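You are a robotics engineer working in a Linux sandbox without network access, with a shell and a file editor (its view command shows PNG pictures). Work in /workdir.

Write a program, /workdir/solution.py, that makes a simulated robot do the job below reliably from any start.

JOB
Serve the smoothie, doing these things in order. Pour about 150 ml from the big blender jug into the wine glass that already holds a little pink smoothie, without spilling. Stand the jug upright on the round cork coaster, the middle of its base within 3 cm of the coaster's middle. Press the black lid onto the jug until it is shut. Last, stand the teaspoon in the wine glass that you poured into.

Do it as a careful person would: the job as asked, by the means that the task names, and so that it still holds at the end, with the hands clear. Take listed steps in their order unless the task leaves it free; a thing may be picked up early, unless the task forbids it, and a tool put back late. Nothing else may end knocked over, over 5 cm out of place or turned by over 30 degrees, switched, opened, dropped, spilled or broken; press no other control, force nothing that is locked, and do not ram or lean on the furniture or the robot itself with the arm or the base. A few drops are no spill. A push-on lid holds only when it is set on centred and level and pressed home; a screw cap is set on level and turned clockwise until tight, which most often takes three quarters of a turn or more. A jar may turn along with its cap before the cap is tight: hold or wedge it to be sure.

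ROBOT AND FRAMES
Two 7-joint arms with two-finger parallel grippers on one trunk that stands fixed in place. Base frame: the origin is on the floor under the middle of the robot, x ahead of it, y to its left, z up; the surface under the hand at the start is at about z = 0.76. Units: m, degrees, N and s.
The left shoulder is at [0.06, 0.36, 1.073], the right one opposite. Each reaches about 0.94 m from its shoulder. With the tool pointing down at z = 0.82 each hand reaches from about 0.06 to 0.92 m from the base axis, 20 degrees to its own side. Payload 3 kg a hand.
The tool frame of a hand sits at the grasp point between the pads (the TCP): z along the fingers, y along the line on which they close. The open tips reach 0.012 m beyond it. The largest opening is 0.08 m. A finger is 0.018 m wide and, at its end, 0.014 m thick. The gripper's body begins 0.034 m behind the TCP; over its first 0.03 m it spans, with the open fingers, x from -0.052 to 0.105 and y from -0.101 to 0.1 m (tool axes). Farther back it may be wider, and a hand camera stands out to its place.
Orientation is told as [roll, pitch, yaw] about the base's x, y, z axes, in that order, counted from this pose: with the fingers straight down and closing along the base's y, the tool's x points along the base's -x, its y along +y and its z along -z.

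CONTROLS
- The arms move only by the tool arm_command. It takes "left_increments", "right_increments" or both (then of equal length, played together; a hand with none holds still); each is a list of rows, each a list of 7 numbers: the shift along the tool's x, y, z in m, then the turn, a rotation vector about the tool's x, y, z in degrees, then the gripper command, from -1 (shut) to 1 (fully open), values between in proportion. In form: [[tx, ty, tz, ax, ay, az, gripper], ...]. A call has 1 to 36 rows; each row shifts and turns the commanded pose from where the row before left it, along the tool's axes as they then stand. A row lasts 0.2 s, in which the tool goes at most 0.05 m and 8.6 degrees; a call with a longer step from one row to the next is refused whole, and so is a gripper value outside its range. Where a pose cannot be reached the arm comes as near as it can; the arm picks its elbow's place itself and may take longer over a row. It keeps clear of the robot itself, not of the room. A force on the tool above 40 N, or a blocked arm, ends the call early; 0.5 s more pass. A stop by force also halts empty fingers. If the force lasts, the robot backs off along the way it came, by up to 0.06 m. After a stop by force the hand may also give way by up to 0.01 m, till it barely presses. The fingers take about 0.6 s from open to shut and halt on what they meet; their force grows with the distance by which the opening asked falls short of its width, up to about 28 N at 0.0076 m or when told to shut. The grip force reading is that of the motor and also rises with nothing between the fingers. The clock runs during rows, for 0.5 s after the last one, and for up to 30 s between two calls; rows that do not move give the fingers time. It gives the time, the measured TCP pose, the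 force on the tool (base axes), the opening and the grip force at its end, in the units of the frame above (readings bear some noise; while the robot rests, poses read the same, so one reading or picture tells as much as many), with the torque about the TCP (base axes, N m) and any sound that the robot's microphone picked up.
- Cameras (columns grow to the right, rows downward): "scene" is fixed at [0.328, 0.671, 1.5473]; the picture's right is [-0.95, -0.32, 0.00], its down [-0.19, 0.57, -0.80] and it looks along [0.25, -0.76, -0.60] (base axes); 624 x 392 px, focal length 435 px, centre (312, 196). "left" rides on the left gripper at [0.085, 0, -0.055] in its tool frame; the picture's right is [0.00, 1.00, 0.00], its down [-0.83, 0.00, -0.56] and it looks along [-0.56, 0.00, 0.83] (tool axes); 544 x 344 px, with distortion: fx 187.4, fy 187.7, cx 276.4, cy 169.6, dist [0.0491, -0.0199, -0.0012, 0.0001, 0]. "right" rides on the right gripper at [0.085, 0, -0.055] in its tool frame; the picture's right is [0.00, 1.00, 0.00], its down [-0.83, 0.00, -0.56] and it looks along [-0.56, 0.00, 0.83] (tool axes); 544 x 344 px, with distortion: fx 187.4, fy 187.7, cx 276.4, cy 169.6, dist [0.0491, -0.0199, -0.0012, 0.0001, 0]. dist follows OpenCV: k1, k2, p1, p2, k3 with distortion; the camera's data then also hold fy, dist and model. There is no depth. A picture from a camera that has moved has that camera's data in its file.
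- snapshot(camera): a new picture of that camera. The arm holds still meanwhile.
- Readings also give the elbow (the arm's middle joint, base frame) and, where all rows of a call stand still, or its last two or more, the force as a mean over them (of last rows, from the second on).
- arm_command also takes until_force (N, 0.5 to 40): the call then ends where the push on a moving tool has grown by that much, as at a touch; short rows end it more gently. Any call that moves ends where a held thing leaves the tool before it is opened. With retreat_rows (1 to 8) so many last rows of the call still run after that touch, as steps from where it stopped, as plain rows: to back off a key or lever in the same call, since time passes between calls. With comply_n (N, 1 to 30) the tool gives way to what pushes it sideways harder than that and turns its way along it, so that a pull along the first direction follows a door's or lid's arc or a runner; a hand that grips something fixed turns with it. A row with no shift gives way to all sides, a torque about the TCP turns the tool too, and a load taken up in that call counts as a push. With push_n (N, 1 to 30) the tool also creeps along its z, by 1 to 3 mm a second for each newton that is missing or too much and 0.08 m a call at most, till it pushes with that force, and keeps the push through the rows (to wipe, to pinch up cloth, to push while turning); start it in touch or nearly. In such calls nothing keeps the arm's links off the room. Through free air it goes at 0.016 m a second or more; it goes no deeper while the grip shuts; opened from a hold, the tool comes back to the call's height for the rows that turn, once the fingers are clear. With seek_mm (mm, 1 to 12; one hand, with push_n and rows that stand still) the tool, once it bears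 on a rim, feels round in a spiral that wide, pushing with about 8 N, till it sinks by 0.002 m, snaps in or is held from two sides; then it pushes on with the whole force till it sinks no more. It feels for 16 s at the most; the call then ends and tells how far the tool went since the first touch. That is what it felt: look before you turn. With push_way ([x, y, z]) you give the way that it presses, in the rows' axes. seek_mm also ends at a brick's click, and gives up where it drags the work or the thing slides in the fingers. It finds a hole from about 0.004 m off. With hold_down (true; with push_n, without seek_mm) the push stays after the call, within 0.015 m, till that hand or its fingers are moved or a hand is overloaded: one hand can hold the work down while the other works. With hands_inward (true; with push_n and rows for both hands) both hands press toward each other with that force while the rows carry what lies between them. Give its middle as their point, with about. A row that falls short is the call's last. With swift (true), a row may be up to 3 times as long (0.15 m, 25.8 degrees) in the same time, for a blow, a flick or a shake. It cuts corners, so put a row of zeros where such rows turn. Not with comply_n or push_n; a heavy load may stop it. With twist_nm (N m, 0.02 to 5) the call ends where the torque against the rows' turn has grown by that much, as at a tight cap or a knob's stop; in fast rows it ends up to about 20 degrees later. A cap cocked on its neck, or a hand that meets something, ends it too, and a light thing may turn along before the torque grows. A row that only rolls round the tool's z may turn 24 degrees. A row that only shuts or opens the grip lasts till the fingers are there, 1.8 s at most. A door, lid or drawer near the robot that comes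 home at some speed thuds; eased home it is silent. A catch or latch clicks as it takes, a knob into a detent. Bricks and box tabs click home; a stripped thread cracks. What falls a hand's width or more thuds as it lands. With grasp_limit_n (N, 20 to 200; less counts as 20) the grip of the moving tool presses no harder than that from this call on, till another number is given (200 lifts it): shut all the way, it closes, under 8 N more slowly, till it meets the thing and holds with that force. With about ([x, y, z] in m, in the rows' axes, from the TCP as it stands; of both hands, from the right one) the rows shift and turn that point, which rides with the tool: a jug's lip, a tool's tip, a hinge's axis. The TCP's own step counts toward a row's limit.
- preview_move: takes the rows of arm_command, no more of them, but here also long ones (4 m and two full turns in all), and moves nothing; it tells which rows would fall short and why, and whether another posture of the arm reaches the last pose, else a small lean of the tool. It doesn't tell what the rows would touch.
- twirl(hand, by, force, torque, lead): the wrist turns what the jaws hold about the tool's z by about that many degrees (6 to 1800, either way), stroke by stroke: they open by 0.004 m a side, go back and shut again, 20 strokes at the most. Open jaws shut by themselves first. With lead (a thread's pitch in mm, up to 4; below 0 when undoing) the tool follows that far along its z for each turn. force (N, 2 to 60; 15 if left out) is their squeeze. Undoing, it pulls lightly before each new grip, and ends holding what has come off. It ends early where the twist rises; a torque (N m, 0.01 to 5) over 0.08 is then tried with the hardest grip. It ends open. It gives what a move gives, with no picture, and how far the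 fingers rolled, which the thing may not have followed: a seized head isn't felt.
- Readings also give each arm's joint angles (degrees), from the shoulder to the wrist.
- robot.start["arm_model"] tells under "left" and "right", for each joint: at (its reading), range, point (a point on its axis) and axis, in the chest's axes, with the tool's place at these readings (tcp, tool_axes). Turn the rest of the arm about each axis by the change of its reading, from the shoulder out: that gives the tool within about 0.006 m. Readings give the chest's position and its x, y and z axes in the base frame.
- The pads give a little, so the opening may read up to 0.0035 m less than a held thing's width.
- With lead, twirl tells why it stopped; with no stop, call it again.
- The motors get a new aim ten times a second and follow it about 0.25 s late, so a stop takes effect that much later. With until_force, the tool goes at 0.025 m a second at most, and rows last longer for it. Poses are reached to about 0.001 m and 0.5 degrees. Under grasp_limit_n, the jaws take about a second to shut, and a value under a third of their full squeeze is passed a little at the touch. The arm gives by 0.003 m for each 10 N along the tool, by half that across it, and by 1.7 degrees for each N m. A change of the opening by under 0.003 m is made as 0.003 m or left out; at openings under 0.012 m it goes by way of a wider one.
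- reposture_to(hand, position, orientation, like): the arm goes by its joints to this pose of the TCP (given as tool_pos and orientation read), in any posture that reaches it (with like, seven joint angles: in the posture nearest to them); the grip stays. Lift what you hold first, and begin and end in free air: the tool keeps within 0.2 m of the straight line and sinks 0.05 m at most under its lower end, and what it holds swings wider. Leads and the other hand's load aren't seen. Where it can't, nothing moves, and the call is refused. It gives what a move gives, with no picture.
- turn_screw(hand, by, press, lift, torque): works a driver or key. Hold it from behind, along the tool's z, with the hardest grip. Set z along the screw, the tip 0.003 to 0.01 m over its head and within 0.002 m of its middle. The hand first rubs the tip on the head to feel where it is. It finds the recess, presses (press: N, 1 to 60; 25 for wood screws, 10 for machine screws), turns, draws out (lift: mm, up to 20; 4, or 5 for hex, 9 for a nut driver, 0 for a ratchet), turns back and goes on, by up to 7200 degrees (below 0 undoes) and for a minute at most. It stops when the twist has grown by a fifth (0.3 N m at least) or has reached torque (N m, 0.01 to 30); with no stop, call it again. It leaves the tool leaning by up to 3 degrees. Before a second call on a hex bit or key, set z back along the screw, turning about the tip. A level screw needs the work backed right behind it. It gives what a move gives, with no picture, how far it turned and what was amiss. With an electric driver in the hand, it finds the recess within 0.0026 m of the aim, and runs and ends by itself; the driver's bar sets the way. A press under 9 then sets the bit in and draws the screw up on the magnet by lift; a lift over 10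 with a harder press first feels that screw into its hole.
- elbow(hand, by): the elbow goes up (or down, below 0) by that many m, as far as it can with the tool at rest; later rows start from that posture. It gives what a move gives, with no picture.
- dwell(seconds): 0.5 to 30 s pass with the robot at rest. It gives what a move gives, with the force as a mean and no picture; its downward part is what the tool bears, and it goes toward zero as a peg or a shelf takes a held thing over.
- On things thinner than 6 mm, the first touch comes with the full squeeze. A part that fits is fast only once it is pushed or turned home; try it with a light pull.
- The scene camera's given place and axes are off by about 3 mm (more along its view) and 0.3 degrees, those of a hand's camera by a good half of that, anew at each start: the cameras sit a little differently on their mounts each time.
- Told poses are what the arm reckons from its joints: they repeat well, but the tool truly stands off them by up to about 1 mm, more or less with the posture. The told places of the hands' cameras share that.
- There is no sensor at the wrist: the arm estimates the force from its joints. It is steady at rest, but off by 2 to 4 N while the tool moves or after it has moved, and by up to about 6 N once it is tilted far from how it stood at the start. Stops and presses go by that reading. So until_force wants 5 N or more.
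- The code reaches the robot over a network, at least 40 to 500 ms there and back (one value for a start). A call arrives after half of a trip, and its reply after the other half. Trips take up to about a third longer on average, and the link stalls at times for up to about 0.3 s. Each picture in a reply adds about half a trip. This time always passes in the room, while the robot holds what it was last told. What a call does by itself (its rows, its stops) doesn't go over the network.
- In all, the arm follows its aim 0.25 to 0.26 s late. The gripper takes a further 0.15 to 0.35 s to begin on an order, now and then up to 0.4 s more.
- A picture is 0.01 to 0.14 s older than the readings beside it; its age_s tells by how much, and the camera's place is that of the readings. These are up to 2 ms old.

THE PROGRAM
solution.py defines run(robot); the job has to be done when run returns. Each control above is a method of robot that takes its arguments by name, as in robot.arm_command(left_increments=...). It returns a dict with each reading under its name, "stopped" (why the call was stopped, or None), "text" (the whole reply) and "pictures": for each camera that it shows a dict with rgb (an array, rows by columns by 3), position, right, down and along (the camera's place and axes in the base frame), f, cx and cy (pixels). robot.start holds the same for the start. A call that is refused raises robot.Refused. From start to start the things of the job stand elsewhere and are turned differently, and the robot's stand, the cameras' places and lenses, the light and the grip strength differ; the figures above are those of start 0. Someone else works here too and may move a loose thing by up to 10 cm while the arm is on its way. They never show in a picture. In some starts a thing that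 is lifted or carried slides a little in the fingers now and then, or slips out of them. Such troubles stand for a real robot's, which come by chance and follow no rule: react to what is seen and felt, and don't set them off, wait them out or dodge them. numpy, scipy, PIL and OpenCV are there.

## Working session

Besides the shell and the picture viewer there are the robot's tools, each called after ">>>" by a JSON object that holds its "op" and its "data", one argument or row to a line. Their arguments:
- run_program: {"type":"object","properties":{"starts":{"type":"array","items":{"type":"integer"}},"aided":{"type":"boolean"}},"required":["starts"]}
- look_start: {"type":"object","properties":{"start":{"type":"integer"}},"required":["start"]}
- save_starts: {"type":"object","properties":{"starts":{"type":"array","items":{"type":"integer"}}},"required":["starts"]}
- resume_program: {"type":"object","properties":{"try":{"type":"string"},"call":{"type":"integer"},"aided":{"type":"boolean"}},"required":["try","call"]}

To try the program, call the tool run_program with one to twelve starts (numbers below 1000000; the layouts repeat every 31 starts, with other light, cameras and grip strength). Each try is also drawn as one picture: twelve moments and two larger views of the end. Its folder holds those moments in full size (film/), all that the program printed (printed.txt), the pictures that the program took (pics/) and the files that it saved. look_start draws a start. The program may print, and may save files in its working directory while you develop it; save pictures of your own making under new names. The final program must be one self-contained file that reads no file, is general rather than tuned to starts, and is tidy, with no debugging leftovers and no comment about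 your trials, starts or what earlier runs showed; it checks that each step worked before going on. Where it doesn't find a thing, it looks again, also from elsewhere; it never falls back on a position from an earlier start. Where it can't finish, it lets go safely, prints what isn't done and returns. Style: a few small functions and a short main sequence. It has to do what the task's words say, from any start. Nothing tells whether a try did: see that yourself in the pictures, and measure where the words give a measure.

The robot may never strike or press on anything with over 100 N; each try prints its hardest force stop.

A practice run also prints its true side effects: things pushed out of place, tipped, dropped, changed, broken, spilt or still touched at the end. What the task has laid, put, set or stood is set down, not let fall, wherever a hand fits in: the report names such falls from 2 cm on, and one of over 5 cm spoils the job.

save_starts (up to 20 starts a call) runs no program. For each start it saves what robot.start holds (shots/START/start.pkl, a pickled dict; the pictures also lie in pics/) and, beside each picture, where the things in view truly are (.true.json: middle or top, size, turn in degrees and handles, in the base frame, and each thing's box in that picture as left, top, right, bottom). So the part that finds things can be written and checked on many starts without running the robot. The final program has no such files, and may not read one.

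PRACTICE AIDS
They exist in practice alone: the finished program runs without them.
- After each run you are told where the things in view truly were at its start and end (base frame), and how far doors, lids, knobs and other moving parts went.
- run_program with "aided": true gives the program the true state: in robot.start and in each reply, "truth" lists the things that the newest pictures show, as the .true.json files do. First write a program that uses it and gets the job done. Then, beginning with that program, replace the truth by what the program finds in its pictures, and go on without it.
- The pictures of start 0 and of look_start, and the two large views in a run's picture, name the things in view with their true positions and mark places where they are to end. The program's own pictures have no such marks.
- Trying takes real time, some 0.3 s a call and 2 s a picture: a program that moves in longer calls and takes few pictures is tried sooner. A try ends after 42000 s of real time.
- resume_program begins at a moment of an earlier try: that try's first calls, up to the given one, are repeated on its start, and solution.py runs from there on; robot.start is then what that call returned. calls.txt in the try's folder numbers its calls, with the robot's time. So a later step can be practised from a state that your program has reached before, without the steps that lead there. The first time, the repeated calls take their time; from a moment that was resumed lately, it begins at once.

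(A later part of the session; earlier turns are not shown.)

>>> {"op": "resume_program", "data": {
  "try": "060_start312",
  "call": 251,
  "aided": true
}}

```text
start 312: the program ran to its end; ended at 1504 s after 403 calls; force stops 0; side effects: teaspoon on the floor; picture: runs/064_start312/film.png
truly, at the start (base frame, m): blender jug middle [0.646, -0.046, 0.873], turned 90.0 degrees; wine glass middle [0.937, -0.017, 0.86], turned -133.0 degrees; coaster middle [0.464, -0.001, 0.763], turned 15.0 degrees; teaspoon middle [0.498, -0.152, 0.767], turned 109.0 degrees; wine glass middle [0.725, -0.245, 0.86], turned -90.0 degrees
truly, at the end (base frame, m): blender jug middle [0.45, 0.016, 0.879], turned -36.0 degrees; wine glass middle [0.937, -0.017, 0.86], turned -133.0 degrees; coaster middle [0.47, -0.006, 0.763], turned 15.0 degrees; teaspoon middle [0.704, 1.092, 0.008], turned 58.0 degrees
GLASSWARE 0.58 0.91 [ 0.718 -0.348  0.76 ] [ 0.726 -0.248  0.76 ]
SPOON skew 177 False right [ 0.496 -0.145  0.76 ]
CLEAR [ 0.5  -0.22  0.76] 0.141 0.1
SPOON skew -179 False right [ 0.486 -0.148  0.76 ]
CLEAR [ 0.49 -0.22  0.76] 0.14 0.09
SPOON skew 179 False right [ 0.49  -0.136  0.76 ]
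CLEAR [ 0.5  -0.22  0.76] 0.141 0.1
SPOON skew 180 False right [ 0.487 -0.143  0.76 ]
CLEAR [ 0.49 -0.22  0.76] 0.14 0.09
SPOON skew -178 False right [ 0.483 -0.143  0.76 ]
CLEAR [ 0.49 -0.22  0.76] 0.14 0.09
Trouble: the hand has no room at the spoon.
SPOON skew -180 False right [ 0.483 -0.144  0.76 ]
CLEAR [ 0.49 -0.22  0.76] 0.14 0.09
SPOON skew -178 False right [ 0.483 -0.144  0.76 ]
CLEAR [ 0.49 -0.22  0.76] 0.14 0.09
SPOON skew -178 False right [ 0.483 -0.146  0.76 ]
CLEAR [ 0.49 -0.22  0.76] 0.14 0.09
SPOON skew -177 False right [ 0.483 -0.146  0.76 ]
CLEAR [ 0.49 -0.22  0.76] 0.14 0.09
SPOON skew -178 False right [ 0.483 -0.147  0.76 ]
CLEAR [ 0.49 -0.22  0.76] 0.14 0.09
Trouble: the hand has no room at the spoon.
SPOON skew -177 False right [ 0.483 -0.147  0.76 ]
CLEAR [ 0.49 -0.22  0.76] 0.14 0.09
SPOON skew -178 False right [ 0.483 -0.142  0.76 ]
CLEAR [ 0.49 -0.22  0.76] 0.14 0.09
SPOON skew -180 False right [ 0.483 -0.142  0.76 ]
CLEAR [ 0.49 -0.22  0.76] 0.14 0.09
SPOON skew 180 False right [ 0.484 -0.149  0.76 ]
CLEAR [ 0.49 -0.22  0.76] 0.14 0.09
SPOON skew -178 False right [ 0.485 -0.144  0.76 ]
CLEAR [ 0.49 -0.22  0.76] 0.14 0.09
Trouble: the hand has no room at the spoon.
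SPOON skew -179 False right [ 0.484 -0.148  0.76 ]
CLEAR [ 0.49 -0.22  0.76] 0.14 0.09
SPOON skew -179 False right [ 0.484 -0.15   0.76 ]
CLEAR [ 0.49 -0.22  0.76] 0.14 0.09
SPOON skew 180 False right [ 0.484 -0.145  0.76 ]
CLEAR [ 0.49 -0.22  0.76] 0.14 0.09
SPOON skew -1 True right [ 0.548 -0.206  0.76 ]
REFUSED 383 reposture_to it found no way there; nothing moved 
REFUSED 384 reposture_to it found no way there; nothing moved 
REFUSED 392 reposture_to it found no way there; nothing moved 
REFUSED 393 reposture_to it found no way there; nothing moved 
Trouble: the left hand was stopped (left hand): the held thing left the tool; the commanded pose is now the measured one.
spoon False
```

>>> {"op": "resume_program", "data": {
  "try": "060_start321",
  "call": 204,
  "aided": true
}}

```text
start 321: the program ran to its end; ended at 796 s after 149 calls; force stops 0; side effects: none; picture: runs/065_start321/film.png
truly, at the start (base frame, m): blender jug middle [0.636, 0.045, 0.873], turned 90.0 degrees; wine glass middle [0.858, 0.114, 0.86], turned 79.0 degrees; coaster middle [0.456, 0.09, 0.763], turned -115.0 degrees; teaspoon middle [0.488, -0.084, 0.767], turned 111.0 degrees; blender lid middle [0.528, 0.342, 0.782], turned -90.0 degrees; wine glass middle [0.725, -0.195, 0.86], turned -90.0 degrees; paper straw middle [0.795, 0.485, 0.868], turned 145.0 degrees
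truly, at the end (base frame, m): blender jug middle [0.43, 0.106, 0.879], turned -21.0 degrees; wine glass middle [0.858, 0.114, 0.86], turned 79.0 degrees; coaster middle [0.456, 0.09, 0.763], turned -115.0 degrees; teaspoon middle [0.844, 0.116, 0.923], turned -3.0 degrees
truly, parts that move: blender speed dial turns from 0 (shut) to 90 (open) degrees: 0 at the start, 0 to 0 on the way, 0 at the end
GLASSWARE 0.52 0.67 [ 0.722 -0.296  0.76 ] [ 0.726 -0.196  0.76 ]
SPOON skew -180 False right [ 0.485 -0.076  0.76 ]
CLEAR [ 0.51 -0.12  0.76] 0.142 0.11
SPOON skew 25 False right [ 0.487 -0.081  0.76 ]
CLEAR [ 0.51 -0.12  0.76] 0.142 0.11
SPOON skew 1 True right [ 0.484 -0.107  0.76 ]
Trouble: the left hand's fingers did not shut on what they should.
SPOON skew 1 True right [ 0.49  -0.093  0.76 ]
Trouble: the left hand's fingers did not shut on what they should.
SPOON skew 0 True right [ 0.48  -0.106  0.76 ]
REFUSED 132 reposture_to it found no way there; nothing moved 
REFUSED 133 reposture_to it found no way there; nothing moved 
spoon True
```

>>> {"op": "resume_program", "data": {
  "try": "060_start321",
  "call": 245,
  "aided": true
}}

```text
start 321: the program ran to its end; ended at 734 s after 85 calls; force stops 0; side effects: sponge was pushed out of place; picture: runs/066_start321/film.png
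truly, at the start (base frame, m): blender jug middle [0.636, 0.045, 0.873], turned 90.0 degrees; wine glass middle [0.858, 0.114, 0.86], turned 79.0 degrees; coaster middle [0.456, 0.09, 0.763], turned -115.0 degrees; teaspoon middle [0.488, -0.084, 0.767], turned 111.0 degrees; blender lid middle [0.528, 0.342, 0.782], turned -90.0 degrees; wine glass middle [0.725, -0.195, 0.86], turned -90.0 degrees; paper straw middle [0.795, 0.485, 0.868], turned 145.0 degrees
truly, at the end (base frame, m): blender jug middle [0.426, 0.11, 0.879], turned -17.0 degrees; wine glass middle [0.858, 0.114, 0.86], turned 79.0 degrees; coaster middle [0.455, 0.092, 0.763], turned -113.0 degrees; teaspoon middle [0.655, 0.026, 0.783], turned -159.0 degrees; blender lid middle [0.456, 0.094, 1.0], turned -86.0 degrees
truly, parts that move: blender speed dial turns from 0 (shut) to 90 (open) degrees: 0 at the start, 0 to 0 on the way, 0 at the end
GLASSWARE 0.47 0.42 [ 0.722 -0.296  0.76 ] [0.454 0.016 0.76 ]
SPOON skew -1 True left [0.681 0.368 0.76 ]
CLEAR [0.67 0.02 0.76] 0.15 0.108
SPOON skew 0 True right [0.657 0.028 0.76 ]
Trouble: the hand met something on its way to the spoon.
SPOON skew 0 True right [0.657 0.028 0.76 ]
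Trouble: the hand met something on its way to the spoon.
SPOON skew 0 True right [0.658 0.029 0.76 ]
Trouble: the hand met something on its way to the spoon.
SPOON skew 0 True right [0.657 0.028 0.76 ]
Trouble: the hand met something on its way to the spoon.
spoon False
```

```bash
cd /workdir; for r in $(ls -d runs/* | tail -3); do echo == $r; grep -E "drag_spoon|take>|find_spoon|SPOON|CLEAR|STOP|Trouble|REFUSED|lay_down" $r/full.txt | sed 's/attempt>stand_spoon>//' | cut -c1-200; done
```

```text
== runs/064_start312
      find_spoon fit 0.68  [ 0.499 -0.15   0.76 ] -76
      find_spoon fit 0.75  [ 0.496 -0.145  0.76 ] -72
SPOON skew 177 False right [ 0.496 -0.145  0.76 ]
CLEAR [ 0.5  -0.22  0.76] 0.141 0.1
   23 543.9 take_spoon>drag_spoon>jaws>command r 1 p [0.4981, -0.1495, 0.7742] q [-4, 28, 25, 136, -34, 21, -55] F [-3.3, 0.3, 3.1] w 0.0301 0.0  
   24 545.1 take_spoon>drag_spoon>jaws>command r 1 p [0.4981, -0.1495, 0.7742] q [-4, 28, 25, 136, -34, 21, -55] F [-3.4, 0.4, 3.2] w 0.0201 0.1  
   25 546.3 take_spoon>drag_spoon>jaws>command r 1 p [0.4981, -0.1495, 0.7742] q [-4, 28, 25, 136, -34, 21, -55] F [-3.3, 0.4, 3.2] w 0.0133 0.1  
   26 549.9 take_spoon>drag_spoon>ease>feel>command r 15 p [0.4996, -0.2203, 0.7737] q [-12, 26, 24, 141, -35, 18, -62] F [0.5, 1.7, 2.5] w 0.0133 0.3  
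   27 555.5 take_spoon>drag_spoon>ease>feel>command r 25 p [0.4998, -0.22, 0.7741] q [-18, 27, 28, 140, -40, 19, -83] F [-2.4, 3.2, 2.4] w 0.0133 0.1  
   28 556.8 take_spoon>drag_spoon>let_go>jaws>command r 1 p [0.4999, -0.22, 0.7741] q [-18, 27, 28, 140, -40, 19, -83] F [-2.5, 3.2, 2.3] w 0.0502 0.1  
   29 558.2 take_spoon>drag_spoon>let_go>go>command r 4 p [0.4993, -0.2208, 0.8434] q [-29, 16, 43, 144, -24, 26, -95] F [-1.9, 0.9, 1.7] w 0.0502 0.1  
      find_spoon fit 0.71  [ 0.488 -0.151  0.76 ] -85
      find_spoon fit 0.80  [ 0.486 -0.148  0.76 ] -82
SPOON skew -179 False right [ 0.486 -0.148  0.76 ]
CLEAR [ 0.49 -0.22  0.76] 0.14 0.09
   41 589.3 take_spoon>drag_spoon>jaws>command r 1 p [0.4879, -0.1532, 0.7746] q [-7, 28, 26, 138, -38, 20, -46] F [-1.2, 1.3, 2.1] w 0.0301 0.0  
   42 590.3 take_spoon>drag_spoon>jaws>command r 1 p [0.4879, -0.1532, 0.7746] q [-7, 28, 26, 138, -38, 20, -46] F [-1.2, 1.3, 2.0] w 0.0201 0.1  
   43 591.3 take_spoon>drag_spoon>jaws>command r 1 p [0.4879, -0.1532, 0.7746] q [-7, 28, 26, 138, -38, 20, -46] F [-1.1, 1.2, 2.0] w 0.0133 0.1  
   44 594.7 take_spoon>drag_spoon>ease>feel>command r 14 p [0.4901, -0.2196, 0.7745] q [-15, 26, 26, 142, -37, 18, -54] F [0.2, 1.7, 3.5] w 0.0133 0.0  
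   45 602.5 take_spoon>drag_spoon>ease>feel>command r 36 p [0.4903, -0.2193, 0.7748] q [-21, 27, 32, 141, -44, 21, -84] F [0.9, 2.3, 4.1] w 0.0133 0.1  
   46 603.7 take_spoon>drag_spoon>let_go>jaws>command r 1 p [0.4902, -0.2193, 0.7749] q [-21, 27, 32, 141, -44, 21, -84] F [0.5, 2.3, 3.9] w 0.0502 0.0  
   47 605.1 take_spoon>drag_spoon>let_go>go>command r 4 p [0.4899, -0.2191, 0.8444] q [-34, 16, 48, 145, -27, 27, -97] F [0.2, 0.9, 2.1] w 0.0502 0.0  
      find_spoon fit 0.57  [ 0.492 -0.143  0.76 ] -83
      find_spoon fit 0.71  [ 0.49  -0.136  0.76 ] -80
SPOON skew 179 False right [ 0.49  -0.136  0.76 ]
CLEAR [ 0.5  -0.22  0.76] 0.141 0.1
   59 636.5 take_spoon>drag_spoon>jaws>command r 1 p [0.4911, -0.1408, 0.7734] q [-6, 29, 28, 136, -37, 22, -45] F [-1.4, 1.6, 3.4] w 0.0301 0.1  
   60 637.7 take_spoon>drag_spoon>jaws>command r 1 p [0.4911, -0.1408, 0.7734] q [-6, 29, 28, 136, -37, 22, -45] F [-1.4, 1.6, 3.5] w 0.0201 0.1  
   61 638.9 take_spoon>drag_spoon>jaws>command r 1 p [0.491, -0.1408, 0.7734] q [-6, 29, 28, 136, -37, 22, -45] F [-1.3, 1.6, 3.4] w 0.0133 0.1  
   62 642.8 take_spoon>drag_spoon>ease>feel>command r 16 p [0.5003, -0.2206, 0.7738] q [-15, 27, 26, 141, -38, 19, -54] F [-0.2, -1.9, 3.2] w 0.0133 0.0  
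   63 650.0 take_spoon>drag_spoon>ease>feel>command r 33 p [0.5005, -0.2201, 0.7741] q [-22, 29, 32, 140, -44, 22, -83] F [0.2, 1.8, 2.9] w 0.0133 0.1  
   64 651.2 take_spoon>drag_spoon>let_go>jaws>command r 1 p [0.5005, -0.2201, 0.7741] q [-22, 29, 32, 140, -44, 22, -83] F [0.1, 1.9, 2.8] w 0.0502 0.1  
   65 652.6 take_spoon>drag_spoon>let_go>go>command r 4 p [0.5008, -0.2202, 0.8438] q [-33, 17, 47, 143, -28, 28, -94] F [-0.4, 2.2, 1.3] w 0.0502 0.0  
      find_spoon fit 0.66  [ 0.488 -0.142  0.76 ] -87
      find_spoon fit 0.69  [ 0.487 -0.143  0.76 ] -84
SPOON skew 180 False right [ 0.487 -0.143  0.76 ]
CLEAR [ 0.49 -0.22  0.76] 0.14 0.09
   77 684.6 take_spoon>drag_spoon>jaws>command r 1 p [0.4877, -0.1477, 0.7736] q [-4, 28, 24, 138, -34, 20, -45] F [0.5, 1.2, 3.2] w 0.0301 0.2  
   78 685.8 take_spoon>drag_spoon>jaws>command r 1 p [0.4877, -0.1478, 0.7736] q [-4, 28, 24, 138, -34, 20, -45] F [0.5, 1.2, 3.3] w 0.0201 0.1  
   79 687.0 take_spoon>drag_spoon>jaws>command r 1 p [0.4877, -0.1477, 0.7736] q [-4, 28, 24, 138, -34, 20, -45] F [0.6, 1.2, 3.1] w 0.0133 0.1  
   80 690.6 take_spoon>drag_spoon>ease>feel>command r 15 p [0.4911, -0.22, 0.7738] q [-12, 25, 23, 142, -34, 17, -53] F [-0.4, 1.5, 2.9] w 0.0133 0.1  
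   81 698.4 take_spoon>drag_spoon>ease>feel>command r 36 p [0.4907, -0.2201, 0.7735] q [-19, 27, 29, 142, -42, 19, -83] F [-1.2, 1.5, 1.9] w 0.0133 0.0  
   82 699.2 take_spoon>drag_spoon>ease>feel>command r 1 p [0.4906, -0.22, 0.7735] q [-19, 27, 30, 142, -43, 19, -84] F [-0.3, 0.6, 2.3] w 0.0133 0.0  
   83 700.5 take_spoon>drag_spoon>let_go>jaws>command r 1 p [0.4906, -0.22, 0.7735] q [-19, 27, 30, 142, -43, 19, -84] F [-0.3, 0.6, 2.3] w 0.0502 0.0  
   84 701.9 take_spoon>drag_spoon>let_go>go>command r 4 p [0.4902, -0.2204, 0.8431] q [-31, 15, 45, 146, -25, 26, -96] F [-0.9, 0.7, 0.9] w 0.0502 0.0  
      find_spoon fit 0.67  [ 0.484 -0.143  0.76 ] -92
      find_spoon fit 0.70  [ 0.483 -0.143  0.76 ] -89
SPOON skew -178 False right [ 0.483 -0.143  0.76 ]
CLEAR [ 0.49 -0.22  0.76] 0.14 0.09
   96 732.5 take_spoon>drag_spoon>jaws>command r 1 p [0.4839, -0.1484, 0.7731] q [-2, 27, 23, 139, -33, 20, -43] F [1.5, 0.6, 3.1] w 0.0301 0.1  
   97 733.5 take_spoon>drag_spoon>jaws>command r 1 p [0.4839, -0.1484, 0.7731] q [-2, 27, 23, 139, -33, 20, -43] F [1.4, 0.6, 3.0] w 0.0201 0.2  
   98 734.5 take_spoon>drag_spoon>jaws>command r 1 p [0.4839, -0.1484, 0.7731] q [-2, 27, 23, 139, -33, 20, -43] F [1.4, 0.6, 3.0] w 0.0133 0.1  
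   99 738.1 take_spoon>drag_spoon>ease>feel>command r 15 p [0.4885, -0.2204, 0.7734] q [-10, 24, 22, 143, -34, 16, -50] F [0.4, 2.2, 2.9] w 0.0133 0.2  
  100 745.9 take_spoon>drag_spoon>ease>feel>command r 36 p [0.4888, -0.2201, 0.7732] q [-18, 26, 29, 142, -41, 19, -81] F [-1.6, -0.5, 3.1] w 0.0133 0.0  
  101 747.8 take_spoon>drag_spoon>ease>feel>command r 6 p [0.4887, -0.22, 0.7732] q [-19, 27, 30, 142, -42, 20, -86] F [0.4, 0.0, 2.8] w 0.0133 0.0  
  102 748.9 take_spoon>drag_spoon>let_go>jaws>command r 1 p [0.4888, -0.2201, 0.7732] q [-19, 27, 30, 142, -42, 20, -86] F [0.3, 0.0, 2.9] w 0.0502 0.1  
  103 750.4 take_spoon>drag_spoon>let_go>go>command r 4 p [0.4889, -0.2208, 0.8427] q [-31, 15, 46, 146, -25, 26, -99] F [-0.8, -1.7, 3.0] w 0.0502 0.1  
Trouble: the hand has no room at the spoon.
      find_spoon fit 0.66  [ 0.483 -0.143  0.76 ] -93
      find_spoon fit 0.69  [ 0.483 -0.144  0.76 ] -90
SPOON skew -180 False right [ 0.483 -0.144  0.76 ]
CLEAR [ 0.49 -0.22  0.76] 0.14 0.09
  117 784.8 take_spoon>drag_spoon>jaws>command r 1 p [0.4825, -0.1493, 0.773] q [-2, 27, 23, 139, -32, 18, -40] F [-0.4, 0.7, 2.2] w 0.0301 0.0  
  118 786.0 take_spoon>drag_spoon>jaws>command r 1 p [0.4824, -0.1493, 0.773] q [-2, 27, 23, 139, -32, 18, -40] F [-0.3, 0.7, 2.2] w 0.0201 0.0  
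  119 787.2 take_spoon>drag_spoon>jaws>command r 1 p [0.4825, -0.1493, 0.773] q [-2, 27, 23, 139, -32, 18, -40] F [-0.4, 0.7, 2.1] w 0.0133 0.1  
  120 790.8 take_spoon>drag_spoon>ease>feel>command r 15 p [0.4902, -0.2193, 0.7727] q [-9, 25, 21, 143, -33, 16, -47] F [1.2, 2.1, 3.1] w 0.0133 0.0  
  121 798.6 take_spoon>drag_spoon>ease>feel>command r 36 p [0.4903, -0.2198, 0.7724] q [-17, 27, 28, 142, -40, 19, -78] F [-1.7, -0.4, -0.3] w 0.0133 0.0  
  122 800.8 take_spoon>drag_spoon>ease>feel>command r 8 p [0.4901, -0.2196, 0.7723] q [-19, 27, 29, 142, -42, 19, -85] F [-1.7, 2.4, 1.1] w 0.0133 0.1  
  123 802.2 take_spoon>drag_spoon>let_go>jaws>command r 1 p [0.4901, -0.2194, 0.7728] q [-19, 27, 30, 142, -42, 19, -85] F [-0.1, 1.8, 1.7] w 0.0502 0.0  
  124 803.6 take_spoon>drag_spoon>let_go>go>command r 4 p [0.4899, -0.2197, 0.8429] q [-31, 15, 45, 146, -24, 26, -98] F [-0.8, 1.9, 1.9] w 0.0502 0.0  
      find_spoon fit 0.63  [ 0.484 -0.143  0.76 ] -92
      find_spoon fit 0.72  [ 0.483 -0.144  0.76 ] -89
SPOON skew -178 False right [ 0.483 -0.144  0.76 ]
CLEAR [ 0.49 -0.22  0.76] 0.14 0.09
  137 836.5 take_spoon>drag_spoon>jaws>command r 1 p [0.4838, -0.1486, 0.7729] q [-2, 27, 23, 139, -33, 18, -43] F [0.7, 0.6, 3.5] w 0.0301 0.1  
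  138 837.6 take_spoon>drag_spoon>jaws>command r 1 p [0.4838, -0.1486, 0.7729] q [-2, 27, 23, 139, -33, 18, -43] F [0.6, 0.6, 3.5] w 0.0201 0.0  
  139 838.6 take_spoon>drag_spoon>jaws>command r 1 p [0.4838, -0.1486, 0.7729] q [-2, 27, 23, 139, -33, 18, -43] F [0.6, 0.6, 3.5] w 0.0133 0.1  
  140 842.2 take_spoon>drag_spoon>ease>feel>command r 15 p [0.4906, -0.2206, 0.7729] q [-10, 25, 22, 143, -33, 16, -51] F [-0.9, -0.8, 3.9] w 0.0133 0.0  
  141 850.0 take_spoon>drag_spoon>ease>feel>command r 36 p [0.4907, -0.2205, 0.7726] q [-17, 27, 28, 142, -40, 19, -82] F [-0.9, 0.6, 0.8] w 0.0133 0.1  
  142 852.0 take_spoon>drag_spoon>ease>feel>command r 7 p [0.4907, -0.2207, 0.7725] q [-19, 27, 29, 142, -42, 19, -88] F [-1.5, 2.1, 2.4] w 0.0133 0.0  
  143 853.2 take_spoon>drag_spoon>let_go>jaws>command r 1 p [0.4907, -0.2207, 0.7725] q [-19, 27, 29, 142, -42, 19, -88] F [-1.5, 2.2, 2.4] w 0.0502 0.0  
  144 854.6 take_spoon>drag_spoon>let_go>go>command r 4 p [0.4907, -0.2206, 0.8427] q [-31, 15, 45, 145, -25, 26, -100] F [0.2, 0.6, 1.3] w 0.0502 0.1  
      find_spoon fit 0.63  [ 0.484 -0.144  0.76 ] -92
      find_spoon fit 0.71  [ 0.483 -0.146  0.76 ] -89
SPOON skew -178 False right [ 0.483 -0.146  0.76 ]
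CLEAR [ 0.49 -0.22  0.76] 0.14 0.09
  156 886.9 take_spoon>drag_spoon>jaws>command r 1 p [0.4836, -0.1518, 0.7722] q [-2, 27, 23, 139, -33, 19, -43] F [1.3, 0.5, 1.5] w 0.0301 0.0  
  157 887.9 take_spoon>drag_spoon>jaws>command r 1 p [0.4836, -0.1518, 0.7722] q [-2, 27, 23, 139, -33, 19, -43] F [1.3, 0.4, 1.5] w 0.0201 0.0  
  158 889.1 take_spoon>drag_spoon>jaws>command r 1 p [0.4836, -0.1518, 0.7722] q [-2, 27, 23, 139, -33, 19, -43] F [1.3, 0.4, 1.5] w 0.0133 0.1  
  159 892.5 take_spoon>drag_spoon>ease>feel>command r 14 p [0.4903, -0.2196, 0.7725] q [-11, 25, 23, 143, -33, 17, -51] F [-0.4, 2.3, 1.7] w 0.0133 0.2  
  160 900.4 take_spoon>drag_spoon>ease>feel>command r 36 p [0.4902, -0.2195, 0.7722] q [-18, 27, 28, 142, -41, 19, -80] F [-0.1, 0.4, 3.3] w 0.0133 0.1  
  161 902.4 take_spoon>drag_spoon>ease>feel>command r 7 p [0.4901, -0.2199, 0.7722] q [-19, 27, 30, 142, -43, 19, -86] F [-2.1, 0.6, 1.1] w 0.0133 0.1  
  162 903.8 take_spoon>drag_spoon>let_go>jaws>command r 1 p [0.4901, -0.2199, 0.7722] q [-19, 27, 30, 142, -43, 19, -86] F [-0.2, 1.1, 2.1] w 0.0502 0.0  
  163 905.1 take_spoon>drag_spoon>let_go>go>command r 4 p [0.4898, -0.2206, 0.8417] q [-31, 15, 45, 146, -26, 26, -99] F [-1.8, 2.0, 2.4] w 0.0502 0.0  
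      find_spoon fit 0.68  [ 0.484 -0.145  0.76 ] -92
      find_spoon fit 0.72  [ 0.483 -0.146  0.76 ] -90
SPOON skew -177 False right [ 0.483 -0.146  0.76 ]
  175 937.2 take_spoon>reach_spoon>feel>command r 19 p [0.4824, -0.1507, 0.7726] q [-2, 27, 23, 139, -33, 18, -42] F [-0.5, 1.2, 3.8] w 0.0502 0.2 STOP stopped in row 19 (right hand): the force on the
CLEAR [ 0.49 -0.22  0.76] 0.14 0.09
  176 938.6 take_spoon>drag_spoon>jaws>command r 1 p [0.4824, -0.1508, 0.7726] q [-2, 27, 23, 139, -33, 18, -42] F [-1.3, 1.3, 3.2] w 0.0301 0.1  
  177 939.6 take_spoon>drag_spoon>jaws>command r 1 p [0.4823, -0.1507, 0.7726] q [-2, 27, 23, 139, -33, 18, -42] F [-1.2, 1.3, 3.2] w 0.0201 0.1  
  178 940.6 take_spoon>drag_spoon>jaws>command r 1 p [0.4823, -0.1508, 0.7726] q [-2, 27, 23, 139, -33, 18, -42] F [-1.3, 1.3, 3.1] w 0.0133 0.0  
  179 944.0 take_spoon>drag_spoon>ease>feel>command r 14 p [0.4906, -0.2199, 0.7726] q [-10, 25, 22, 143, -33, 17, -51] F [-0.4, 0.6, 1.4] w 0.0133 0.0  
  180 951.8 take_spoon>drag_spoon>ease>feel>command r 36 p [0.4903, -0.2206, 0.7725] q [-18, 27, 28, 142, -41, 19, -81] F [-1.3, 1.0, 1.6] w 0.0133 0.1  
  181 953.8 take_spoon>drag_spoon>ease>feel>command r 7 p [0.49, -0.2205, 0.7723] q [-19, 27, 29, 142, -42, 19, -87] F [-1.7, 1.4, 1.3] w 0.0133 0.2  
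  182 955.0 take_spoon>drag_spoon>let_go>jaws>command r 1 p [0.49, -0.2205, 0.7723] q [-19, 27, 29, 142, -42, 19, -87] F [-1.4, 0.3, 0.8] w 0.0502 0.0  
  183 956.4 take_spoon>drag_spoon>let_go>go>command r 4 p [0.49, -0.2207, 0.8418] q [-31, 15, 45, 146, -25, 26, -99] F [-0.5, -0.6, 1.2] w 0.0502 0.1  
      find_spoon fit 0.68  [ 0.484 -0.143  0.76 ] -92
      find_spoon fit 0.73  [ 0.483 -0.147  0.76 ] -89
SPOON skew -178 False right [ 0.483 -0.147  0.76 ]
CLEAR [ 0.49 -0.22  0.76] 0.14 0.09
  195 987.2 take_spoon>drag_spoon>jaws>command r 1 p [0.4819, -0.1524, 0.7733] q [-2, 27, 23, 140, -33, 18, -43] F [-2.0, 0.4, 3.8] w 0.0301 0.0  
  196 988.4 take_spoon>drag_spoon>jaws>command r 1 p [0.4819, -0.1524, 0.7733] q [-2, 27, 23, 140, -33, 18, -43] F [-2.0, 0.4, 3.8] w 0.0201 0.1  
  197 989.5 take_spoon>drag_spoon>jaws>command r 1 p [0.4819, -0.1524, 0.7733] q [-2, 27, 23, 140, -33, 18, -43] F [-2.1, 0.5, 3.8] w 0.0133 0.1  
  198 992.9 take_spoon>drag_spoon>ease>feel>command r 14 p [0.4896, -0.2204, 0.7731] q [-10, 25, 22, 143, -33, 16, -51] F [-1.4, 1.4, 2.6] w 0.0133 0.2  
  199 1000.7 take_spoon>drag_spoon>ease>feel>command r 36 p [0.4899, -0.2204, 0.7735] q [-17, 26, 28, 142, -41, 19, -80] F [-1.7, 2.4, 2.4] w 0.0133 0.0  
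  200 1002.7 take_spoon>drag_spoon>ease>feel>command r 7 p [0.4899, -0.2209, 0.7734] q [-19, 27, 29, 142, -43, 19, -86] F [0.5, 0.9, 1.0] w 0.0133 0.0  
  201 1003.9 take_spoon>drag_spoon>let_go>jaws>command r 1 p [0.4899, -0.2208, 0.7733] q [-19, 27, 30, 142, -43, 19, -86] F [-0.5, 0.3, 0.8] w 0.0502 0.0  
  202 1005.4 take_spoon>drag_spoon>let_go>go>command r 4 p [0.4894, -0.2207, 0.8431] q [-31, 15, 45, 146, -25, 26, -100] F [1.7, 0.6, 1.6] w 0.0502 0.0  
Trouble: the hand has no room at the spoon.
      find_spoon fit 0.66  [ 0.484 -0.145  0.76 ] -92
      find_spoon fit 0.74  [ 0.483 -0.147  0.76 ] -90
SPOON skew -177 False right [ 0.483 -0.147  0.76 ]
CLEAR [ 0.49 -0.22  0.76] 0.14 0.09
  216 1038.5 take_spoon>drag_spoon>jaws>command r 1 p [0.4826, -0.1515, 0.7736] q [-3, 27, 24, 139, -33, 19, -43] F [-3.9, 1.3, 3.6] w 0.0301 0.0  
  217 1039.7 take_spoon>drag_spoon>jaws>command r 1 p [0.4826, -0.1515, 0.7736] q [-3, 27, 24, 139, -33, 19, -43] F [-3.8, 1.3, 3.5] w 0.0201 0.1  
  218 1040.9 take_spoon>drag_spoon>jaws>command r 1 p [0.4826, -0.1515, 0.7736] q [-3, 27, 24, 139, -33, 19, -43] F [-3.8, 1.3, 3.6] w 0.0133 0.0  
  219 1044.3 take_spoon>drag_spoon>ease>feel>command r 14 p [0.4906, -0.2201, 0.7728] q [-11, 25, 23, 143, -33, 17, -51] F [-0.6, 1.1, 1.9] w 0.0133 0.0  
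  220 1052.2 take_spoon>drag_spoon>ease>feel>command r 36 p [0.49, -0.2198, 0.7733] q [-17, 26, 28, 142, -41, 19, -81] F [-2.2, 0.2, 4.1] w 0.0133 0.0  
  221 1054.2 take_spoon>drag_spoon>ease>feel>command r 7 p [0.49, -0.2202, 0.7732] q [-19, 27, 30, 142, -43, 20, -87] F [-1.7, -0.1, 4.2] w 0.0133 0.0  
  222 1055.4 take_spoon>drag_spoon>let_go>jaws>command r 1 p [0.49, -0.2202, 0.7732] q [-19, 27, 30, 142, -43, 20, -87] F [-1.7, -0.2, 4.2] w 0.0502 0.0  
< truncated lines 134-188 >
... 312 1287.7 take_spoon>drag_spoon>jaws>command r 1 p [0.4841, -0.1541, 0.7734] q [-2, 26, 22, 139, -33, 19, -40] F [-1.0, 0.5, 4.6] w 0.0301 0.1  
  313 1288.9 take_spoon>drag_spoon>jaws>command r 1 p [0.4841, -0.154, 0.7734] q [-2, 26, 22, 139, -33, 19, -40] F [-1.0, 0.5, 4.6] w 0.0201 0.0  
  314 1290.2 take_spoon>drag_spoon>jaws>command r 1 p [0.4841, -0.1541, 0.7734] q [-2, 26, 22, 139, -33, 19, -40] F [-0.9, 0.5, 4.6] w 0.0133 0.0  
  315 1293.5 take_spoon>drag_spoon>ease>feel>command r 14 p [0.4899, -0.2205, 0.7738] q [-9, 24, 21, 143, -33, 16, -48] F [-0.9, 2.7, 1.7] w 0.0133 0.0  
  316 1301.4 take_spoon>drag_spoon>ease>feel>command r 36 p [0.4896, -0.2207, 0.7736] q [-17, 26, 28, 142, -41, 19, -78] F [-0.3, -0.4, 3.4] w 0.0133 0.0  
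  317 1303.6 take_spoon>drag_spoon>ease>feel>command r 8 p [0.4896, -0.2209, 0.7735] q [-19, 27, 30, 142, -42, 19, -86] F [-1.2, -0.9, 4.4] w 0.0133 0.0  
  318 1305.0 take_spoon>drag_spoon>let_go>jaws>command r 1 p [0.4896, -0.2209, 0.7735] q [-19, 27, 30, 142, -42, 19, -86] F [-1.2, -0.9, 4.4] w 0.0502 0.1  
  319 1306.4 take_spoon>drag_spoon>let_go>go>command r 4 p [0.4892, -0.2214, 0.8429] q [-31, 15, 45, 146, -25, 26, -98] F [-0.6, 1.2, 1.7] w 0.0502 0.1  
      find_spoon fit 0.68  [ 0.485 -0.149  0.76 ] -94
      find_spoon fit 0.78  [ 0.484 -0.15   0.76 ] -91
SPOON skew -179 False right [ 0.484 -0.15   0.76 ]
CLEAR [ 0.49 -0.22  0.76] 0.14 0.09
  332 1339.5 take_spoon>drag_spoon>jaws>command r 1 p [0.484, -0.154, 0.7723] q [-2, 27, 22, 139, -33, 19, -40] F [0.4, 1.4, 3.0] w 0.0301 0.0  
  333 1340.8 take_spoon>drag_spoon>jaws>command r 1 p [0.484, -0.154, 0.7723] q [-2, 27, 22, 139, -33, 19, -40] F [0.4, 1.3, 3.0] w 0.0201 0.0  
  334 1341.8 take_spoon>drag_spoon>jaws>command r 1 p [0.4841, -0.154, 0.7724] q [-2, 27, 22, 139, -33, 19, -40] F [0.4, 1.3, 3.0] w 0.0133 0.1  
  335 1345.1 take_spoon>drag_spoon>ease>feel>command r 14 p [0.4895, -0.2203, 0.7724] q [-9, 25, 22, 143, -33, 16, -48] F [1.3, 1.7, 3.8] w 0.0133 0.1  
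  336 1352.9 take_spoon>drag_spoon>ease>feel>command r 36 p [0.4892, -0.2202, 0.7722] q [-17, 26, 28, 142, -41, 18, -78] F [0.1, 0.4, 3.3] w 0.0133 0.0  
  337 1355.1 take_spoon>drag_spoon>ease>feel>command r 8 p [0.4899, -0.2203, 0.7721] q [-19, 27, 29, 142, -43, 19, -85] F [0.1, 0.9, 2.1] w 0.0133 0.0  
  338 1356.3 take_spoon>drag_spoon>let_go>jaws>command r 1 p [0.4899, -0.2202, 0.7722] q [-19, 27, 29, 142, -43, 19, -85] F [0.2, 0.9, 1.3] w 0.0502 0.1  
  339 1357.8 take_spoon>drag_spoon>let_go>go>command r 4 p [0.4892, -0.2206, 0.842] q [-31, 15, 45, 146, -25, 26, -98] F [-0.5, -1.1, 5.1] w 0.0502 0.1  
      find_spoon fit 0.67  [ 0.486 -0.147  0.76 ] -93
      find_spoon fit 0.77  [ 0.484 -0.145  0.76 ] -90
SPOON skew 180 False right [ 0.484 -0.145  0.76 ]
CLEAR [ 0.49 -0.22  0.76] 0.14 0.09
  351 1388.4 take_spoon>drag_spoon>jaws>command r 1 p [0.4841, -0.1504, 0.7728] q [-2, 27, 23, 139, -33, 19, -40] F [-0.1, 1.5, 3.5] w 0.0301 0.1  
  352 1389.7 take_spoon>drag_spoon>jaws>command r 1 p [0.4841, -0.1504, 0.7728] q [-2, 27, 23, 139, -33, 19, -40] F [-0.1, 1.6, 3.5] w 0.0201 0.0  
  353 1390.9 take_spoon>drag_spoon>jaws>command r 1 p [0.4841, -0.1504, 0.7728] q [-2, 27, 23, 139, -33, 19, -40] F [-0.1, 1.6, 3.4] w 0.0133 0.0  
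  354 1394.3 take_spoon>drag_spoon>ease>feel>command r 14 p [0.4898, -0.2207, 0.7733] q [-10, 25, 22, 143, -34, 17, -47] F [0.7, 1.4, 2.9] w 0.0133 0.1  
  355 1402.1 take_spoon>drag_spoon>ease>feel>command r 36 p [0.4893, -0.2203, 0.773] q [-18, 26, 28, 142, -41, 19, -78] F [0.3, -0.6, 3.0] w 0.0133 0.1  
  356 1404.1 take_spoon>drag_spoon>ease>feel>command r 7 p [0.4894, -0.2201, 0.773] q [-19, 27, 30, 142, -42, 19, -85] F [0.0, -0.1, 4.5] w 0.0133 0.0  
  357 1405.3 take_spoon>drag_spoon>let_go>jaws>command r 1 p [0.4896, -0.2206, 0.773] q [-19, 27, 30, 142, -42, 19, -85] F [0.0, 0.5, 3.5] w 0.0502 0.0  
  358 1406.7 take_spoon>drag_spoon>let_go>go>command r 4 p [0.4896, -0.2208, 0.843] q [-32, 15, 46, 146, -25, 26, -98] F [-2.0, 0.1, 2.0] w 0.0502 0.0  
      find_spoon fit 0.74  [ 0.55  -0.206  0.76 ] -93
      find_spoon fit 0.84  [ 0.548 -0.206  0.76 ] -92
SPOON skew -1 True right [ 0.548 -0.206  0.76 ]
  371 1440.2 take_spoon>take>jaws>command r 1 p [0.5483, -0.2096, 0.7733] q [15, 27, 2, 134, -3, 19, 112] F [-1.6, -0.3, 3.7] w 0.005 26.6  
  378 1457.3 hand_over_spoon>take>jaws>command l 1 p [0.5266, 0.0419, 1.1828] q [109, -38, -82, 126, 64, 54, 63] F [0.0, -1.5, -2.1] w 0.0084 26.5  
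REFUSED 383 reposture_to it found no way there; nothing moved 
REFUSED 384 reposture_to it found no way there; nothing moved 
REFUSED 392 reposture_to it found no way there; nothing moved 
REFUSED 393 reposture_to it found no way there; nothing moved 
  400 1498.6 close_in>locate>come>swing l 0 p [0.567, 0.4503, 1.261] q [-6, -7, -4, 99, 0, 88, -75] F [-2.8, 0.1, 1.2] w 0.0 20.7 STOP stopped (left hand): the held thing left the tool; the commanded 
Trouble: the left hand was stopped (left hand): the held thing left the tool; the commanded pose is now the measured one.
== runs/065_start321
      find_spoon fit 0.68  [ 0.488 -0.079  0.76 ] -74
      find_spoon fit 0.78  [ 0.485 -0.076  0.76 ] -69
SPOON skew -180 False right [ 0.485 -0.076  0.76 ]
CLEAR [ 0.51 -0.12  0.76] 0.142 0.11
   23 479.0 take_spoon>drag_spoon>jaws>command r 1 p [0.487, -0.0806, 0.7748] q [36, 27, -2, 134, 3, 19, -80] F [0.2, 0.9, 0.9] w 0.0295 0.1  
   24 480.0 take_spoon>drag_spoon>jaws>command r 1 p [0.487, -0.0806, 0.7748] q [36, 27, -2, 134, 3, 19, -80] F [0.1, 0.8, 0.9] w 0.0197 0.1  
   25 481.3 take_spoon>drag_spoon>jaws>command r 1 p [0.487, -0.0806, 0.7748] q [36, 27, -2, 134, 3, 19, -80] F [0.1, 0.7, 0.9] w 0.0125 0.1  
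   26 483.9 take_spoon>drag_spoon>ease>feel>command r 10 p [0.5093, -0.12, 0.7747] q [31, 27, -2, 134, 3, 19, -85] F [-0.5, 2.1, 0.9] w 0.0125 0.0  
   27 491.1 take_spoon>drag_spoon>ease>feel>command r 33 p [0.5099, -0.1202, 0.7755] q [23, 27, 4, 134, -6, 19, -110] F [-0.3, 0.7, 3.0] w 0.0125 0.3  
   28 492.4 take_spoon>drag_spoon>let_go>jaws>command r 1 p [0.5096, -0.1204, 0.7746] q [23, 27, 4, 134, -6, 19, -110] F [-1.1, 2.3, 0.4] w 0.0497 0.1  
   29 494.6 take_spoon>drag_spoon>let_go>go>command r 4 p [0.5102, -0.1193, 0.8454] q [21, 17, 7, 135, -5, 28, -112] F [-0.5, 0.9, -0.2] w 0.0497 0.1  
      find_spoon fit 0.66  [ 0.488 -0.082  0.76 ] -68
      find_spoon fit 0.86  [ 0.487 -0.081  0.76 ] -64
SPOON skew 25 False right [ 0.487 -0.081  0.76 ]
CLEAR [ 0.51 -0.12  0.76] 0.142 0.11
   41 526.7 take_spoon>drag_spoon>jaws>command r 1 p [0.4895, -0.0852, 0.7727] q [24, 28, 7, 133, -10, 20, 79] F [0.0, 0.0, 0.5] w 0.0295 0.1  
   42 527.8 take_spoon>drag_spoon>jaws>command r 1 p [0.4895, -0.0852, 0.7727] q [24, 28, 7, 133, -10, 20, 79] F [0.0, 0.1, 0.6] w 0.0197 0.0  
   43 528.8 take_spoon>drag_spoon>jaws>command r 1 p [0.4895, -0.0852, 0.7727] q [24, 28, 7, 133, -10, 20, 79] F [0.1, 0.1, 0.5] w 0.0127 0.0  
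   44 531.2 take_spoon>drag_spoon>ease>feel>command r 9 p [0.5098, -0.12, 0.7732] q [20, 28, 7, 134, -10, 20, 74] F [-0.2, 0.9, 0.1] w 0.0127 0.1  
   45 537.5 take_spoon>drag_spoon>ease>feel>command r 28 p [0.5102, -0.1202, 0.7732] q [14, 28, 12, 133, -16, 20, 51] F [0.5, -0.1, 0.6] w 0.0127 0.3  
   46 538.9 take_spoon>drag_spoon>let_go>jaws>command r 1 p [0.5098, -0.1202, 0.7734] q [14, 28, 12, 133, -17, 20, 52] F [0.9, -0.7, 0.3] w 0.0497 0.0  
   47 540.4 take_spoon>drag_spoon>let_go>go>command r 4 p [0.5097, -0.1204, 0.8431] q [10, 18, 17, 136, -11, 28, 47] F [-0.2, 1.0, -0.2] w 0.0497 0.0  
      find_spoon fit 0.63  [ 0.487 -0.107  0.76 ] -33
      find_spoon fit 0.86  [ 0.484 -0.107  0.76 ] -28
SPOON skew 1 True right [ 0.484 -0.107  0.76 ]
   59 573.4 take_spoon>take>jaws>command r 1 p [0.4879, -0.1096, 0.7732] q [23, 26, 6, 136, -8, 18, 63] F [-0.2, 0.8, 1.0] w 0.0048 34.9  
   66 589.8 hand_over_spoon>take>jaws>command l 1 p [0.5262, 0.0418, 1.1836] q [69, -7, -48, 120, 62, 68, 73] F [-3.5, 0.4, 2.0] w 0.0026 35.3  
Trouble: the left hand's fingers did not shut on what they should.
   70 597.5 attempt>free_hands>lay_down>come>rise>go>command r 3 p [0.5206, -0.0006, 1.2309] q [54, -13, -21, 122, 47, 43, -76] F [0.6, 0.4, 0.5] w 0.0019 35.0  
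   71 601.4 attempt>free_hands>lay_down>come>swing r 0 p [0.4884, -0.1095, 1.2299] q [29, -12, 1, 108, 0, 83, 57] F [-0.2, 0.8, 0.0] w 0.0019 35.0  
   72 602.5 attempt>free_hands>lay_down>come>go>command r 2 p [0.4867, -0.1092, 1.18] q [29, -12, 1, 116, 0, 76, 57] F [0.5, 0.9, 1.4] w 0.0019 34.9  
   73 610.3 attempt>free_hands>lay_down>feel>command r 36 p [0.4868, -0.1094, 1.0] q [28, -4, 2, 134, 0, 49, 57] F [0.0, 1.4, 0.8] w 0.0019 35.2  
   74 618.2 attempt>free_hands>lay_down>feel>command r 36 p [0.4866, -0.1092, 0.8198] q [28, 18, 2, 138, -2, 23, 58] F [1.2, 0.7, 1.0] w 0.0019 35.1  
   75 621.2 attempt>free_hands>lay_down>feel>command r 10 p [0.487, -0.1086, 0.773] q [28, 26, 2, 136, -2, 18, 58] F [-0.7, 0.3, 0.1] w 0.0019 35.4 STOP stopped in row 10 (right hand): the force on th
   76 622.9 attempt>free_hands>lay_down>let_go>jaws>command r 1 p [0.4863, -0.1087, 0.7732] q [28, 26, 2, 137, -2, 18, 58] F [-0.1, -0.3, 0.3] w 0.0605 0.1  
   77 624.3 attempt>free_hands>lay_down>let_go>go>command r 4 p [0.4866, -0.1094, 0.8435] q [28, 15, 2, 139, -1, 26, 58] F [-0.3, 0.5, 0.3] w 0.0605 0.2  
      find_spoon fit 0.59  [ 0.493 -0.094  0.76 ] -48
      find_spoon fit 0.87  [ 0.49  -0.093  0.76 ] -43
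SPOON skew 1 True right [ 0.49  -0.093  0.76 ]
   89 658.5 take_spoon>take>jaws>command r 1 p [0.4944, -0.0962, 0.7744] q [21, 27, 8, 134, -11, 19, 81] F [0.2, 1.4, 0.9] w 0.005 35.4  
   97 675.2 hand_over_spoon>take>jaws>command l 1 p [0.5278, 0.0424, 1.1837] q [70, -9, -48, 121, 62, 65, 73] F [1.6, -1.6, 1.9] w 0.0026 34.9  
Trouble: the left hand's fingers did not shut on what they should.
  101 682.9 attempt>free_hands>lay_down>come>rise>go>command r 3 p [0.52, 0.0002, 1.2304] q [60, -14, -26, 122, 46, 42, -75] F [1.6, 0.2, 1.2] w 0.0019 35.3  
  102 687.2 attempt>free_hands>lay_down>come>swing r 0 p [0.4947, -0.0965, 1.2298] q [31, -10, 0, 106, 0, 83, 73] F [0.4, 1.5, -0.4] w 0.0019 34.6  
  103 688.2 attempt>free_hands>lay_down>come>go>command r 2 p [0.4952, -0.0962, 1.18] q [31, -10, 0, 114, 0, 75, 73] F [0.6, 0.9, -0.3] w 0.0019 35.3  
  104 696.1 attempt>free_hands>lay_down>feel>command r 36 p [0.4942, -0.0975, 1.0038] q [30, -2, 1, 132, 0, 50, 73] F [0.2, 0.1, 1.6] w 0.0019 34.6  
  105 703.9 attempt>free_hands>lay_down>feel>command r 36 p [0.4941, -0.0984, 0.8272] q [30, 19, 1, 136, -1, 24, 74] F [0.1, 0.8, 1.0] w 0.0019 35.3  
  106 706.6 attempt>free_hands>lay_down>feel>command r 10 p [0.4946, -0.0985, 0.7782] q [30, 26, 1, 135, -1, 18, 74] F [0.3, 0.0, 1.6] w 0.0019 35.0  
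  107 708.0 attempt>free_hands>lay_down>let_go>jaws>command r 1 p [0.4944, -0.0981, 0.7781] q [30, 26, 1, 135, -1, 19, 74] F [0.4, 0.9, 1.0] w 0.06 0.1  
  108 709.4 attempt>free_hands>lay_down>let_go>go>command r 4 p [0.4935, -0.0985, 0.8484] q [30, 16, 1, 137, -1, 27, 74] F [0.0, 1.0, -0.6] w 0.06 0.1  
      find_spoon fit 0.60  [ 0.48  -0.105  0.76 ] -32
      find_spoon fit 0.86  [ 0.48  -0.106  0.76 ] -27
SPOON skew 0 True right [ 0.48  -0.106  0.76 ]
  120 743.4 take_spoon>take>jaws>command r 1 p [0.4838, -0.1072, 0.7733] q [24, 26, 5, 137, -8, 18, 64] F [0.2, -0.1, 1.3] w 0.0053 35.1  
  127 758.8 hand_over_spoon>take>jaws>command l 1 p [0.5272, 0.0424, 1.1839] q [70, -8, -49, 120, 61, 67, 73] F [-3.2, -0.1, 1.8] w 0.0091 34.9  
REFUSED 132 reposture_to it found no way there; nothing moved 
REFUSED 133 reposture_to it found no way there; nothing moved 
      find_spoon fit 0.06 NO [0.876 0.48  0.76 ] -3
      find_spoon fit 0.03 NO [ 0.887 -0.488  0.76 ] 53
== runs/066_start321
      find_spoon fit 0.32  [0.684 0.366 0.76 ] 69
      find_spoon fit 0.53  [0.681 0.368 0.76 ] 73
SPOON skew -1 True left [0.681 0.368 0.76 ]
   22 562.8 take_spoon>take>jaws>command l 1 p [0.6829, 0.3733, 0.7732] q [3, 40, -4, 109, 5, 32, 68] F [0.2, 0.5, 0.0] w 0.0019 35.0  
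CLEAR [0.67 0.02 0.76] 0.15 0.108
   23 566.0 take_spoon>lay_down>come>rise>go>command l 12 p [0.6832, 0.3732, 1.2313] q [4, 13, -7, 78, 2, 89, 70] F [0.6, -1.0, -0.2] w 0.0017 35.0  
   24 567.9 take_spoon>lay_down>come>swing l 0 p [0.6475, 0.0322, 1.2301] q [28, 25, 1, 61, 0, 94, 30] F [-0.2, 0.6, 1.1] w 0.0014 35.3  
   25 569.1 take_spoon>lay_down>come>go>command l 3 p [0.6695, 0.0207, 1.1801] q [28, 29, 1, 62, -1, 89, 29] F [-0.2, -0.9, -0.3] w 0.0014 35.4  
   26 576.9 take_spoon>lay_down>feel>command l 36 p [0.6694, 0.0202, 0.9996] q [28, 30, 1, 87, -1, 63, 29] F [0.1, -0.7, 0.6] w 0.0014 35.4  
   27 584.8 take_spoon>lay_down>feel>command l 36 p [0.6686, 0.02, 0.8203] q [28, 44, 1, 91, -1, 45, 30] F [0.4, -1.0, 1.3] w 0.0014 35.8  
   28 587.7 take_spoon>lay_down>feel>command l 10 p [0.6683, 0.0203, 0.7727] q [28, 50, 1, 89, -2, 41, 30] F [-1.3, -1.2, 3.5] w 0.0014 34.8 STOP stopped in row 10 (left hand): the force on the tool c
   29 589.4 take_spoon>lay_down>let_go>jaws>command l 1 p [0.6683, 0.0206, 0.7722] q [28, 50, 1, 89, -1, 41, 30] F [0.1, -0.8, 0.9] w 0.06 0.1  
   30 590.8 take_spoon>lay_down>let_go>go>command l 4 p [0.6682, 0.0203, 0.8418] q [28, 42, 2, 91, -1, 47, 30] F [0.4, -0.4, -0.9] w 0.06 0.1  
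      find_spoon fit 0.43  [0.648 0.037 0.76 ] 29
      find_spoon fit 0.59  [0.657 0.028 0.76 ] 21
SPOON skew 0 True right [0.657 0.028 0.76 ]
   41 622.0 take_spoon>reach_spoon>feel>command r 18 p [0.668, 0.0321, 0.8225] q [14, 51, 24, 83, -24, 49, 25] F [-0.5, 0.7, 0.8] w 0.0506 0.1 STOP stopped in row 13 (right hand): the arm was blocked 
Trouble: the hand met something on its way to the spoon.
      find_spoon fit 0.45  [0.646 0.036 0.76 ] 29
      find_spoon fit 0.58  [0.657 0.028 0.76 ] 21
SPOON skew 0 True right [0.657 0.028 0.76 ]
   55 657.0 take_spoon>reach_spoon>feel>command r 18 p [0.6683, 0.0319, 0.8216] q [14, 51, 24, 83, -24, 49, 25] F [-0.1, 0.4, 0.8] w 0.0497 0.1 STOP stopped in row 13 (right hand): the arm was blocked
Trouble: the hand met something on its way to the spoon.
      find_spoon fit 0.45  [0.646 0.035 0.76 ] 29
      find_spoon fit 0.59  [0.658 0.029 0.76 ] 21
SPOON skew 0 True right [0.658 0.029 0.76 ]
   68 690.8 take_spoon>reach_spoon>feel>command r 18 p [0.6689, 0.032, 0.8123] q [14, 53, 24, 82, -25, 49, 26] F [-0.3, 0.9, 0.0] w 0.0497 0.0 STOP stopped in row 14 (right hand): the arm was blocked 
Trouble: the hand met something on its way to the spoon.
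      find_spoon fit 0.43  [0.647 0.036 0.76 ] 29
      find_spoon fit 0.58  [0.657 0.028 0.76 ] 21
SPOON skew 0 True right [0.657 0.028 0.76 ]
   81 725.3 take_spoon>reach_spoon>feel>command r 19 p [0.6675, 0.0326, 0.8122] q [14, 52, 24, 82, -25, 49, 25] F [0.4, 0.6, 0.6] w 0.0497 0.0 STOP stopped in row 15 (right hand): the arm was blocked 
Trouble: the hand met something on its way to the spoon.
```

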